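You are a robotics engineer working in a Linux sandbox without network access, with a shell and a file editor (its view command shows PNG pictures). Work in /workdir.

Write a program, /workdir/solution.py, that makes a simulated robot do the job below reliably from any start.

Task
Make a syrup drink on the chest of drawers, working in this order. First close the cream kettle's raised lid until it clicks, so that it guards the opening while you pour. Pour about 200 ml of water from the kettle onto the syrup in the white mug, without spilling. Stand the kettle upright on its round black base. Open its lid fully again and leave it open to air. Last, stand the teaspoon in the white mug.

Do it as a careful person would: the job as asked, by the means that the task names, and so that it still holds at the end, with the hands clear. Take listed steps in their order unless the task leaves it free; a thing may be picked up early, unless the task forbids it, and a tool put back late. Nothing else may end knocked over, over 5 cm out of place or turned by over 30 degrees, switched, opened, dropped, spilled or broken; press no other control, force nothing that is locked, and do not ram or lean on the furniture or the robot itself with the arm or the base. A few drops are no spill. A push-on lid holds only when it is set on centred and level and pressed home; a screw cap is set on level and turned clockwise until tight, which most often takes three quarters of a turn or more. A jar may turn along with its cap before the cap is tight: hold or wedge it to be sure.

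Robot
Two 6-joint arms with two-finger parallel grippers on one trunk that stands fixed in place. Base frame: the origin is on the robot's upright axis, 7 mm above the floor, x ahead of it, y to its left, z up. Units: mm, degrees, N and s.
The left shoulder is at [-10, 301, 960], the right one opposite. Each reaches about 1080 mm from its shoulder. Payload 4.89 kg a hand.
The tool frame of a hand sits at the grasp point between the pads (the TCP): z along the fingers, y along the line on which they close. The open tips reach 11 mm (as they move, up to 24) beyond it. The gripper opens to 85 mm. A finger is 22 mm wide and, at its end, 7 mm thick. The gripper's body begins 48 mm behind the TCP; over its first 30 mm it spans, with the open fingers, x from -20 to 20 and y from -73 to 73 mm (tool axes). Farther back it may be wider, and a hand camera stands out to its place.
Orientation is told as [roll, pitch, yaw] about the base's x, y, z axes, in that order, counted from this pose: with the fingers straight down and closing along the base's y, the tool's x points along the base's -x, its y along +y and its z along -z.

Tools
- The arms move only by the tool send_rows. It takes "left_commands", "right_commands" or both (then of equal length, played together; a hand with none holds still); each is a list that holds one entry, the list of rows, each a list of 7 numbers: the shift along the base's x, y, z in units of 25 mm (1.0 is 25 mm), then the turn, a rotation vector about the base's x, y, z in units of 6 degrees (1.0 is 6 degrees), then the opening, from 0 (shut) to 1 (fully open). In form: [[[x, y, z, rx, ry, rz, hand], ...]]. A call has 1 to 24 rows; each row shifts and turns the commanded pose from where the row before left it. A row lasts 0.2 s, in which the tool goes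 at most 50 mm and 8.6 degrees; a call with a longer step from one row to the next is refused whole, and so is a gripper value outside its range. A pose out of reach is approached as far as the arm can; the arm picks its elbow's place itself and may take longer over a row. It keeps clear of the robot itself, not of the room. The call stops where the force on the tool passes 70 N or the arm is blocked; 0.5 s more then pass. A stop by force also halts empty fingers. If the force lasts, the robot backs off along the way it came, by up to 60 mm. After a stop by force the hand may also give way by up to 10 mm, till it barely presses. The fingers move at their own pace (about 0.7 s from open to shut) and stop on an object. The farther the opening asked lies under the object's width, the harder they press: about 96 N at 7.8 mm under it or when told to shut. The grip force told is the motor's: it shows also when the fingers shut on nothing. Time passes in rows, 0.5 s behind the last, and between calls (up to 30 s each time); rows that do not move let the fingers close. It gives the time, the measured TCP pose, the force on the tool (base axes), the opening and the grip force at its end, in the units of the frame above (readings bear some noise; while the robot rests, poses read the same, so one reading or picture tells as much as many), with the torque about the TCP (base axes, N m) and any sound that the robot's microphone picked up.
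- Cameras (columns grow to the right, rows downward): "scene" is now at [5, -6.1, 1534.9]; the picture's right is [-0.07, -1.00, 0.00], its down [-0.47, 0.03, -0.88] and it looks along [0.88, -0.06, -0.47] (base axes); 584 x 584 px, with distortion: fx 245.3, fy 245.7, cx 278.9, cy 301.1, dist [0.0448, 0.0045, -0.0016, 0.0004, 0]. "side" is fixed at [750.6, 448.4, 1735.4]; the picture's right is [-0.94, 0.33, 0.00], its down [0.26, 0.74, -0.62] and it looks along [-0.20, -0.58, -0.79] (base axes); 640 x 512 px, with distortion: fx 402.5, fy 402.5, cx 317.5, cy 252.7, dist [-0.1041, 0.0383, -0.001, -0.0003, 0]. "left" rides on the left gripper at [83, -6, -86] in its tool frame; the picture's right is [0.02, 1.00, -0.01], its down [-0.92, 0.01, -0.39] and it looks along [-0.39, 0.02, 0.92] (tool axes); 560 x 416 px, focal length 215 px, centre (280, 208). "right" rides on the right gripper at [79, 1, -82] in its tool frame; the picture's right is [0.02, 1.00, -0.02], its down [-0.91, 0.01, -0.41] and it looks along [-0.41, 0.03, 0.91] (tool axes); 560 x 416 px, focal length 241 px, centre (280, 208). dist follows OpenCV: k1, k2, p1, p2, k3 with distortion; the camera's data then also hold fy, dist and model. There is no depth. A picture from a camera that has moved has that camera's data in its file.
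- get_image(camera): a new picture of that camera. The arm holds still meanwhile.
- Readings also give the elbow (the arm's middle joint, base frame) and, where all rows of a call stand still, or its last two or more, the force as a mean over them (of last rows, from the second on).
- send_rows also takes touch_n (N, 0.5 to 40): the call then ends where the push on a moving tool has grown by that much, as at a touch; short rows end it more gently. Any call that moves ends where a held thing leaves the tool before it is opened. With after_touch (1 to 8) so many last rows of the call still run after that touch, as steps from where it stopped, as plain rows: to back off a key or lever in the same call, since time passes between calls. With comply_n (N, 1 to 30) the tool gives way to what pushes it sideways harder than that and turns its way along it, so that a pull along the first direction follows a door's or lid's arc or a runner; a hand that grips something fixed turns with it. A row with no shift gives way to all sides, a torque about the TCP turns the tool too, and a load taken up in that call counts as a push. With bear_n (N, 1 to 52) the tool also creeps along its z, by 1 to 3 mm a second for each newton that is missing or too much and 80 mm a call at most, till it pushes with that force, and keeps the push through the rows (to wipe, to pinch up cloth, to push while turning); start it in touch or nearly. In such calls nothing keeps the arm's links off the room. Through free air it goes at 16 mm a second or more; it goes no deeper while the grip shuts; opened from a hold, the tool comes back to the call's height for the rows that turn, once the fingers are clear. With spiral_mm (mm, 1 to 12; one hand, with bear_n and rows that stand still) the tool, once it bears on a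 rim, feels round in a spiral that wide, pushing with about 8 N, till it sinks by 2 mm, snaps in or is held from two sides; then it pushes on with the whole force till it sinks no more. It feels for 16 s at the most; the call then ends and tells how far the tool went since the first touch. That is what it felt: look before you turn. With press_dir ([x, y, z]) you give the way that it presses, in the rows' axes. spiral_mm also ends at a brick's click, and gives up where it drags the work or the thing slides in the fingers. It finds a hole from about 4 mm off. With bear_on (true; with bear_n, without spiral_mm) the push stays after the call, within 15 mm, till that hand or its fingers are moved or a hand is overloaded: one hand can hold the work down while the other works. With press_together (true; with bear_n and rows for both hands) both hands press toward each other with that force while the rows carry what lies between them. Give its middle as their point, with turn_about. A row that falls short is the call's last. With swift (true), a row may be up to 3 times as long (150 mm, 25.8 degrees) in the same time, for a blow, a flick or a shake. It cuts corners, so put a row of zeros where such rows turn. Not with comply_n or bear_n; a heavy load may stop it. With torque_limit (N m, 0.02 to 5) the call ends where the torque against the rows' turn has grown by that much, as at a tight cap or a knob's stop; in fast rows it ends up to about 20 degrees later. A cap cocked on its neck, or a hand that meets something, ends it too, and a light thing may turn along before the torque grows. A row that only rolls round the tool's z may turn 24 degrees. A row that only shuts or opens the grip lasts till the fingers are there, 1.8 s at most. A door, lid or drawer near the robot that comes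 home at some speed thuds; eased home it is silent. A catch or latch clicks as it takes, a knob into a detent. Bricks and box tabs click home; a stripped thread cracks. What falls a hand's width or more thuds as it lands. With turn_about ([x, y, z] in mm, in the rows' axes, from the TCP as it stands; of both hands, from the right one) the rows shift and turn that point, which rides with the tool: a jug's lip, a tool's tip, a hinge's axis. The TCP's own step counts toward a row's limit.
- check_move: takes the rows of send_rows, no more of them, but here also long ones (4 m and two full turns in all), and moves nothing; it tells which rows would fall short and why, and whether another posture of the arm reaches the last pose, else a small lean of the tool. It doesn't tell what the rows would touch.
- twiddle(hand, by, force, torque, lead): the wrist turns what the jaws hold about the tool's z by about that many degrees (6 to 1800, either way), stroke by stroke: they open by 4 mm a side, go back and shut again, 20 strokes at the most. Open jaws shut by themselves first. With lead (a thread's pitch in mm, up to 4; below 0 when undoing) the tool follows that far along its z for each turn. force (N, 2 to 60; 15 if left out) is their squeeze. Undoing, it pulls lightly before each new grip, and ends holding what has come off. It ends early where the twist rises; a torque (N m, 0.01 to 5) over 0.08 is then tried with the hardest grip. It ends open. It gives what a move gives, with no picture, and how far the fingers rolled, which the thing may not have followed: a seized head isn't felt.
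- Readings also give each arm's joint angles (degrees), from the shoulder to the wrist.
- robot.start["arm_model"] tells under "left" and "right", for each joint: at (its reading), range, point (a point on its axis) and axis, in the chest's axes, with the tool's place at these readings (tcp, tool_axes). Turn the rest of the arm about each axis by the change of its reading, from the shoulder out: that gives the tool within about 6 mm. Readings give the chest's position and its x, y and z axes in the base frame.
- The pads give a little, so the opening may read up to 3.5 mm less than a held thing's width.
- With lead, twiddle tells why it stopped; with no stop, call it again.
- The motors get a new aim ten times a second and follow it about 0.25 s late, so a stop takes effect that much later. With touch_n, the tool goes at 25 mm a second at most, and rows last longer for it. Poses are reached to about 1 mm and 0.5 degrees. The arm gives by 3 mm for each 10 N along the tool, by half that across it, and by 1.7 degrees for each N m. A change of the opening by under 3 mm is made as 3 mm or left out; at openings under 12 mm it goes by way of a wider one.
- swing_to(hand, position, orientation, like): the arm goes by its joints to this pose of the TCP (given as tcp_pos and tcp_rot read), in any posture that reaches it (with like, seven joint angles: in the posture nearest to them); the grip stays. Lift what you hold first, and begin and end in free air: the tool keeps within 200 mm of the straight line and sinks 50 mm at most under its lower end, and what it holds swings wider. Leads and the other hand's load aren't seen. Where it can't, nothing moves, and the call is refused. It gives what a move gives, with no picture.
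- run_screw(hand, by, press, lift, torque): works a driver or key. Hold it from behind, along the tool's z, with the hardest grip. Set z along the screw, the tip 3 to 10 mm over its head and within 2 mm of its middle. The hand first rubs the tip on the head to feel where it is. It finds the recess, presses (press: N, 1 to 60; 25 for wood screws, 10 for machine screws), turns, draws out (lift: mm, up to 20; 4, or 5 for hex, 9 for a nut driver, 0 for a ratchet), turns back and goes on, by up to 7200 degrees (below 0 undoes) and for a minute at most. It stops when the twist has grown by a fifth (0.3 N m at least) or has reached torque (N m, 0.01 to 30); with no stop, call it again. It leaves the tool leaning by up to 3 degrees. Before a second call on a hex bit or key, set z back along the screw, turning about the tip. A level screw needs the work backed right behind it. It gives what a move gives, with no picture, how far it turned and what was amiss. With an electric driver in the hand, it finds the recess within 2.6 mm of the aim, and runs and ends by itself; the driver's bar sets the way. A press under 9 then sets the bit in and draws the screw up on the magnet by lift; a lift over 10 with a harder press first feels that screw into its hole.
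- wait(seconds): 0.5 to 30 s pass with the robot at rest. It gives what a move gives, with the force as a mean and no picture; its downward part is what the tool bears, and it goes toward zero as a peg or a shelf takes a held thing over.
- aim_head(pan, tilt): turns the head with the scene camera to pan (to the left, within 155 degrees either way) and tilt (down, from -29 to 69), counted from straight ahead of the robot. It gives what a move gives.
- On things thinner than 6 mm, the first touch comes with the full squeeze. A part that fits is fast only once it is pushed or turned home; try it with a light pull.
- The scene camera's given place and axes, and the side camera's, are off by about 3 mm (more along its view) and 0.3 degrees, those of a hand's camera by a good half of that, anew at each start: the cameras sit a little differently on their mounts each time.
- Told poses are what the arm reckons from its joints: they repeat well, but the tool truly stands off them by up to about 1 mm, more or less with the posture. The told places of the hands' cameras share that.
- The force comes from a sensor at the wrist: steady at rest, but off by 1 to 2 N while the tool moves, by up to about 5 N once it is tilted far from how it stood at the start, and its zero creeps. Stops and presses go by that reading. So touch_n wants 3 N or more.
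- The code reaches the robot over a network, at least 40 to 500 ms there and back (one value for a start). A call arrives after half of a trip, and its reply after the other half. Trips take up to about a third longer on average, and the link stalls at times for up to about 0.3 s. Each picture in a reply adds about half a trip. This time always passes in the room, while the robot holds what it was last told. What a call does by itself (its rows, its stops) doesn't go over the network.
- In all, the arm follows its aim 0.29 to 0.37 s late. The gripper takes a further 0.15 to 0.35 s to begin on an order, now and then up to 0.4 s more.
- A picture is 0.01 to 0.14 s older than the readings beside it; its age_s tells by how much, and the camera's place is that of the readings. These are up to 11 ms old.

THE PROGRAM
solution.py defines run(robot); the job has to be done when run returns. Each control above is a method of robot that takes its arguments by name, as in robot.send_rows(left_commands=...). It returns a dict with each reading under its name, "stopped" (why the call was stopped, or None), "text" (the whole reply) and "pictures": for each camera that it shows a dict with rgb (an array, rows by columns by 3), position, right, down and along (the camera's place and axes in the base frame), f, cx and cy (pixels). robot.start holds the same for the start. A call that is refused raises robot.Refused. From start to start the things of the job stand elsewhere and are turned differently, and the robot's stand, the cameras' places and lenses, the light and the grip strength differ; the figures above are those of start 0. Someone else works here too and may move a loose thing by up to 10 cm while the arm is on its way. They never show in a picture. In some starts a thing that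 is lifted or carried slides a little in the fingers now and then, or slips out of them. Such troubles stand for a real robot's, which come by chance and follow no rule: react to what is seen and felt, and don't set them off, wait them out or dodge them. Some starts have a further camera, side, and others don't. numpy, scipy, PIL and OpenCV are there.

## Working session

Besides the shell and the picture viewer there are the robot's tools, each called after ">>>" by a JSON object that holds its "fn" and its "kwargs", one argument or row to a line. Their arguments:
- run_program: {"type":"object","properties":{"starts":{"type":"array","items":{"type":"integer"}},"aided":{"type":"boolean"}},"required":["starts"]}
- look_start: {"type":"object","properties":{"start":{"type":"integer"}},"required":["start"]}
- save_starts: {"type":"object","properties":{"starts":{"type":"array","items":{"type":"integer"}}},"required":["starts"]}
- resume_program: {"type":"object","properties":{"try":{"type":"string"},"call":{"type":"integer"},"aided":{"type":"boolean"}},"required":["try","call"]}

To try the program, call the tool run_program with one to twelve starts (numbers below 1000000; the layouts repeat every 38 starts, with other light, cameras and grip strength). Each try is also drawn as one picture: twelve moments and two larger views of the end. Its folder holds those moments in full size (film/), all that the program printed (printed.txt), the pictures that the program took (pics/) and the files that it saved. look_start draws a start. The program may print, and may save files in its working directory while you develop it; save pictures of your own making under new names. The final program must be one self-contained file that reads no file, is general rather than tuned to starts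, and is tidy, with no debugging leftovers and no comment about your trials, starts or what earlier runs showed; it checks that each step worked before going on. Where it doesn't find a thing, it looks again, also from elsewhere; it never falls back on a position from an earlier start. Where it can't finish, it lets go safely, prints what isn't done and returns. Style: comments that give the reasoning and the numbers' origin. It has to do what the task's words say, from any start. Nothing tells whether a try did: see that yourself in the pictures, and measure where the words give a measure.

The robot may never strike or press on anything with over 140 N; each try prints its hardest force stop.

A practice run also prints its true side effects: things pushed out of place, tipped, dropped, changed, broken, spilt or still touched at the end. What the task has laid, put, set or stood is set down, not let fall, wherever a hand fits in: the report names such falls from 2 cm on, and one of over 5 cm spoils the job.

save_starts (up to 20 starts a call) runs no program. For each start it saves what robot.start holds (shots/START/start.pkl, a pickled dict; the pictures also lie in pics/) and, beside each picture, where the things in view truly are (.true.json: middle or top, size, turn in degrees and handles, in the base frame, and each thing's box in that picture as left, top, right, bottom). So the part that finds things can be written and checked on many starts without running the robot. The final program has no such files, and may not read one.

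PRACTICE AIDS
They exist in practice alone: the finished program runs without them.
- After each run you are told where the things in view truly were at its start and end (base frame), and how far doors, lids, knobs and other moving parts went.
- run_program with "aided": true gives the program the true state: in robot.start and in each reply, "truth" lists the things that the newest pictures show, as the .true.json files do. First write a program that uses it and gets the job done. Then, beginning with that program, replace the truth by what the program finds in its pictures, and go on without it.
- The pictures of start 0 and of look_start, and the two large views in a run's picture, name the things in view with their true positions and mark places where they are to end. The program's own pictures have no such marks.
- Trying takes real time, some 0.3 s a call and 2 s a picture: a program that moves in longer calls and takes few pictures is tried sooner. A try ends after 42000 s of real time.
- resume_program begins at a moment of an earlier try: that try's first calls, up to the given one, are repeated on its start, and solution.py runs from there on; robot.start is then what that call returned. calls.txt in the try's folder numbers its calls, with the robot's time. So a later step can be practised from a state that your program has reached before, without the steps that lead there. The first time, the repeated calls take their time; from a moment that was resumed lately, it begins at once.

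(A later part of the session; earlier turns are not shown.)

View /tmp/a.png

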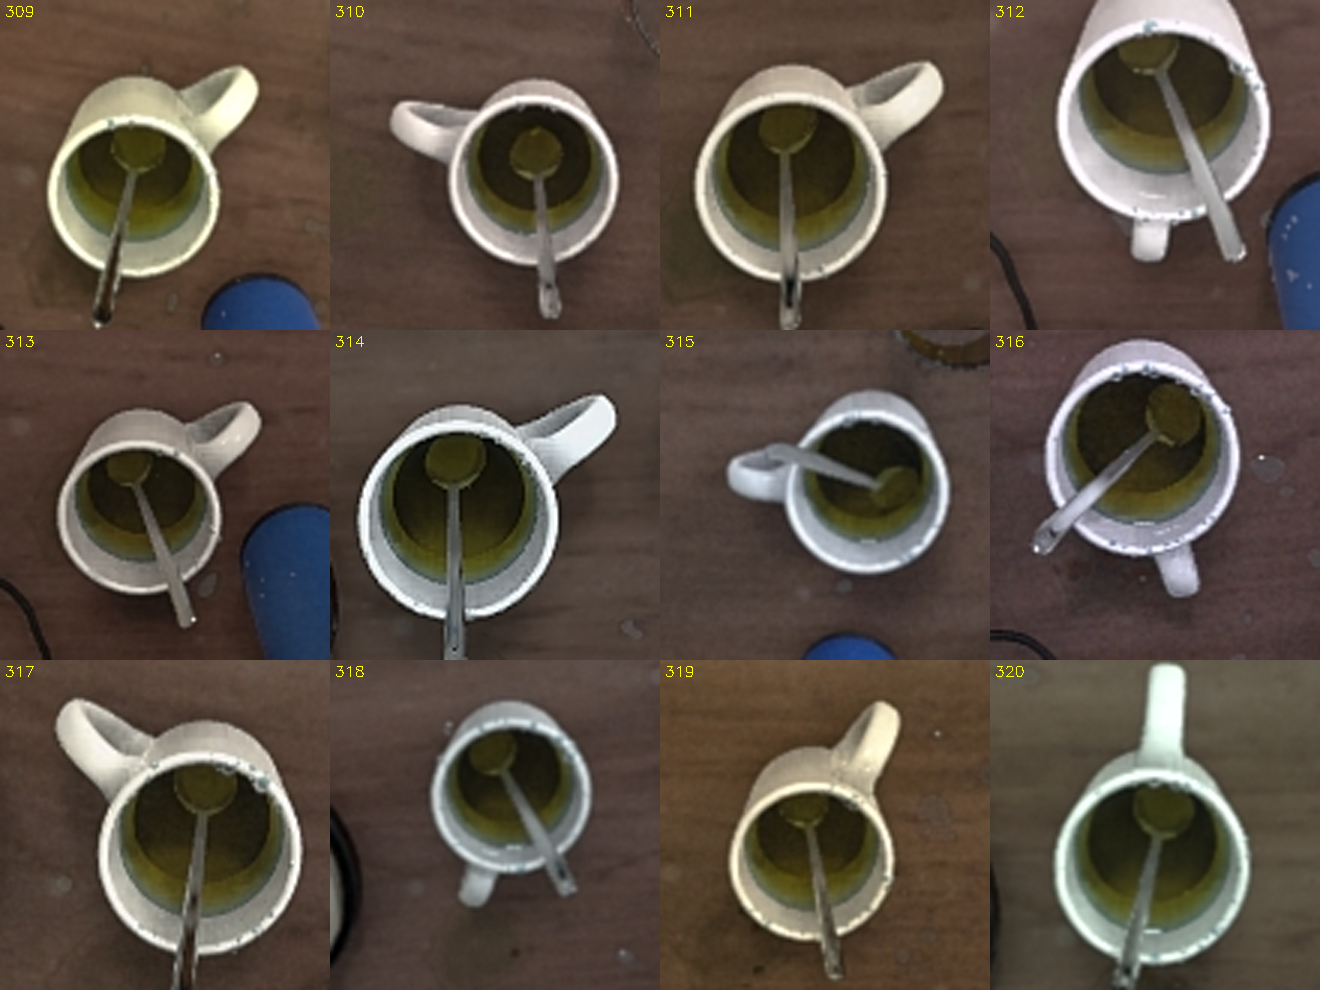

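View /tmp/b.png

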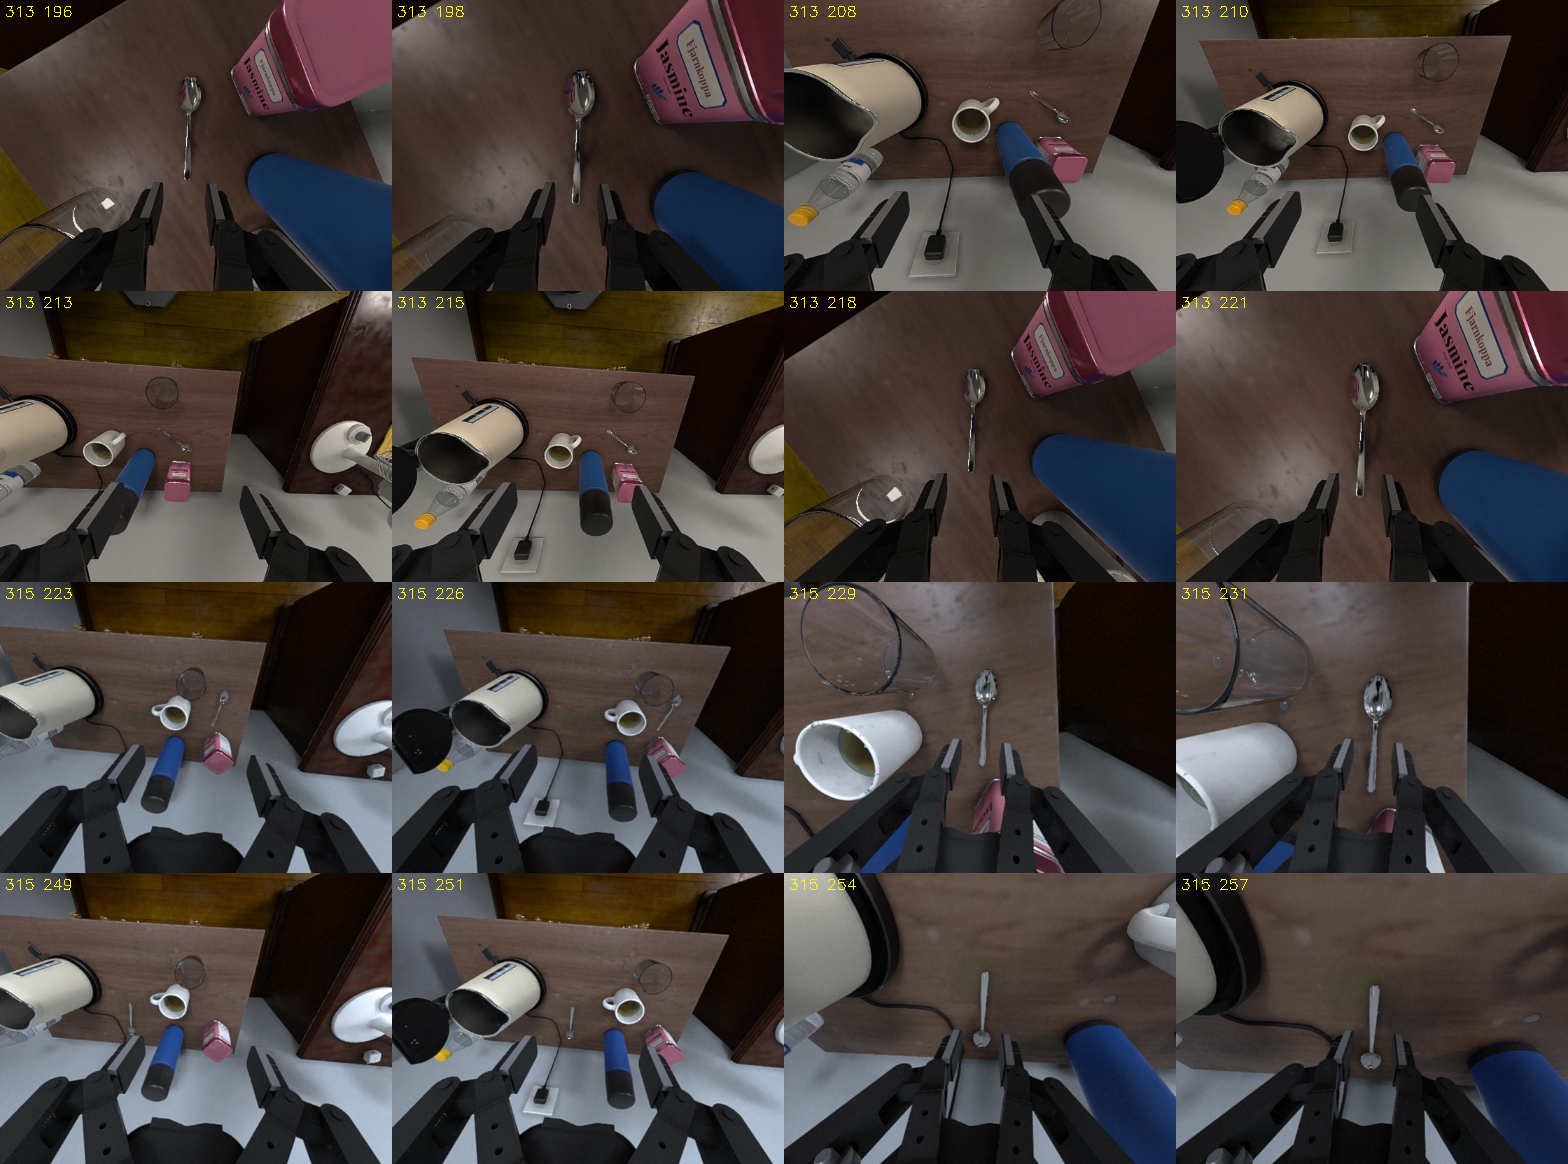

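```bash
cd /workdir && cmp solution.py runs/033_start320/solution.py && echo same-as-tested; python3 /tmp/lint.py; grep -nE "^(import|from) " solution.py; grep -nE "open\(|pickle|truth|DBG|print\(" solution.py
```

```text
same-as-tested
spoon_outline unused {'_eye'}
10:import copy
11:import functools
12:import itertools
14:import cv2
15:import numpy as np
16:from scipy import ndimage
17:from scipy.spatial.transform import Rotation
1535:        print(f"Poured {self.poured:.0f} ml.")
1746:                print(f"Trouble: {trouble}.")
1759:                print(f"Not done: {', '.join(name for _, name in remaining)} ({trouble}).")
```

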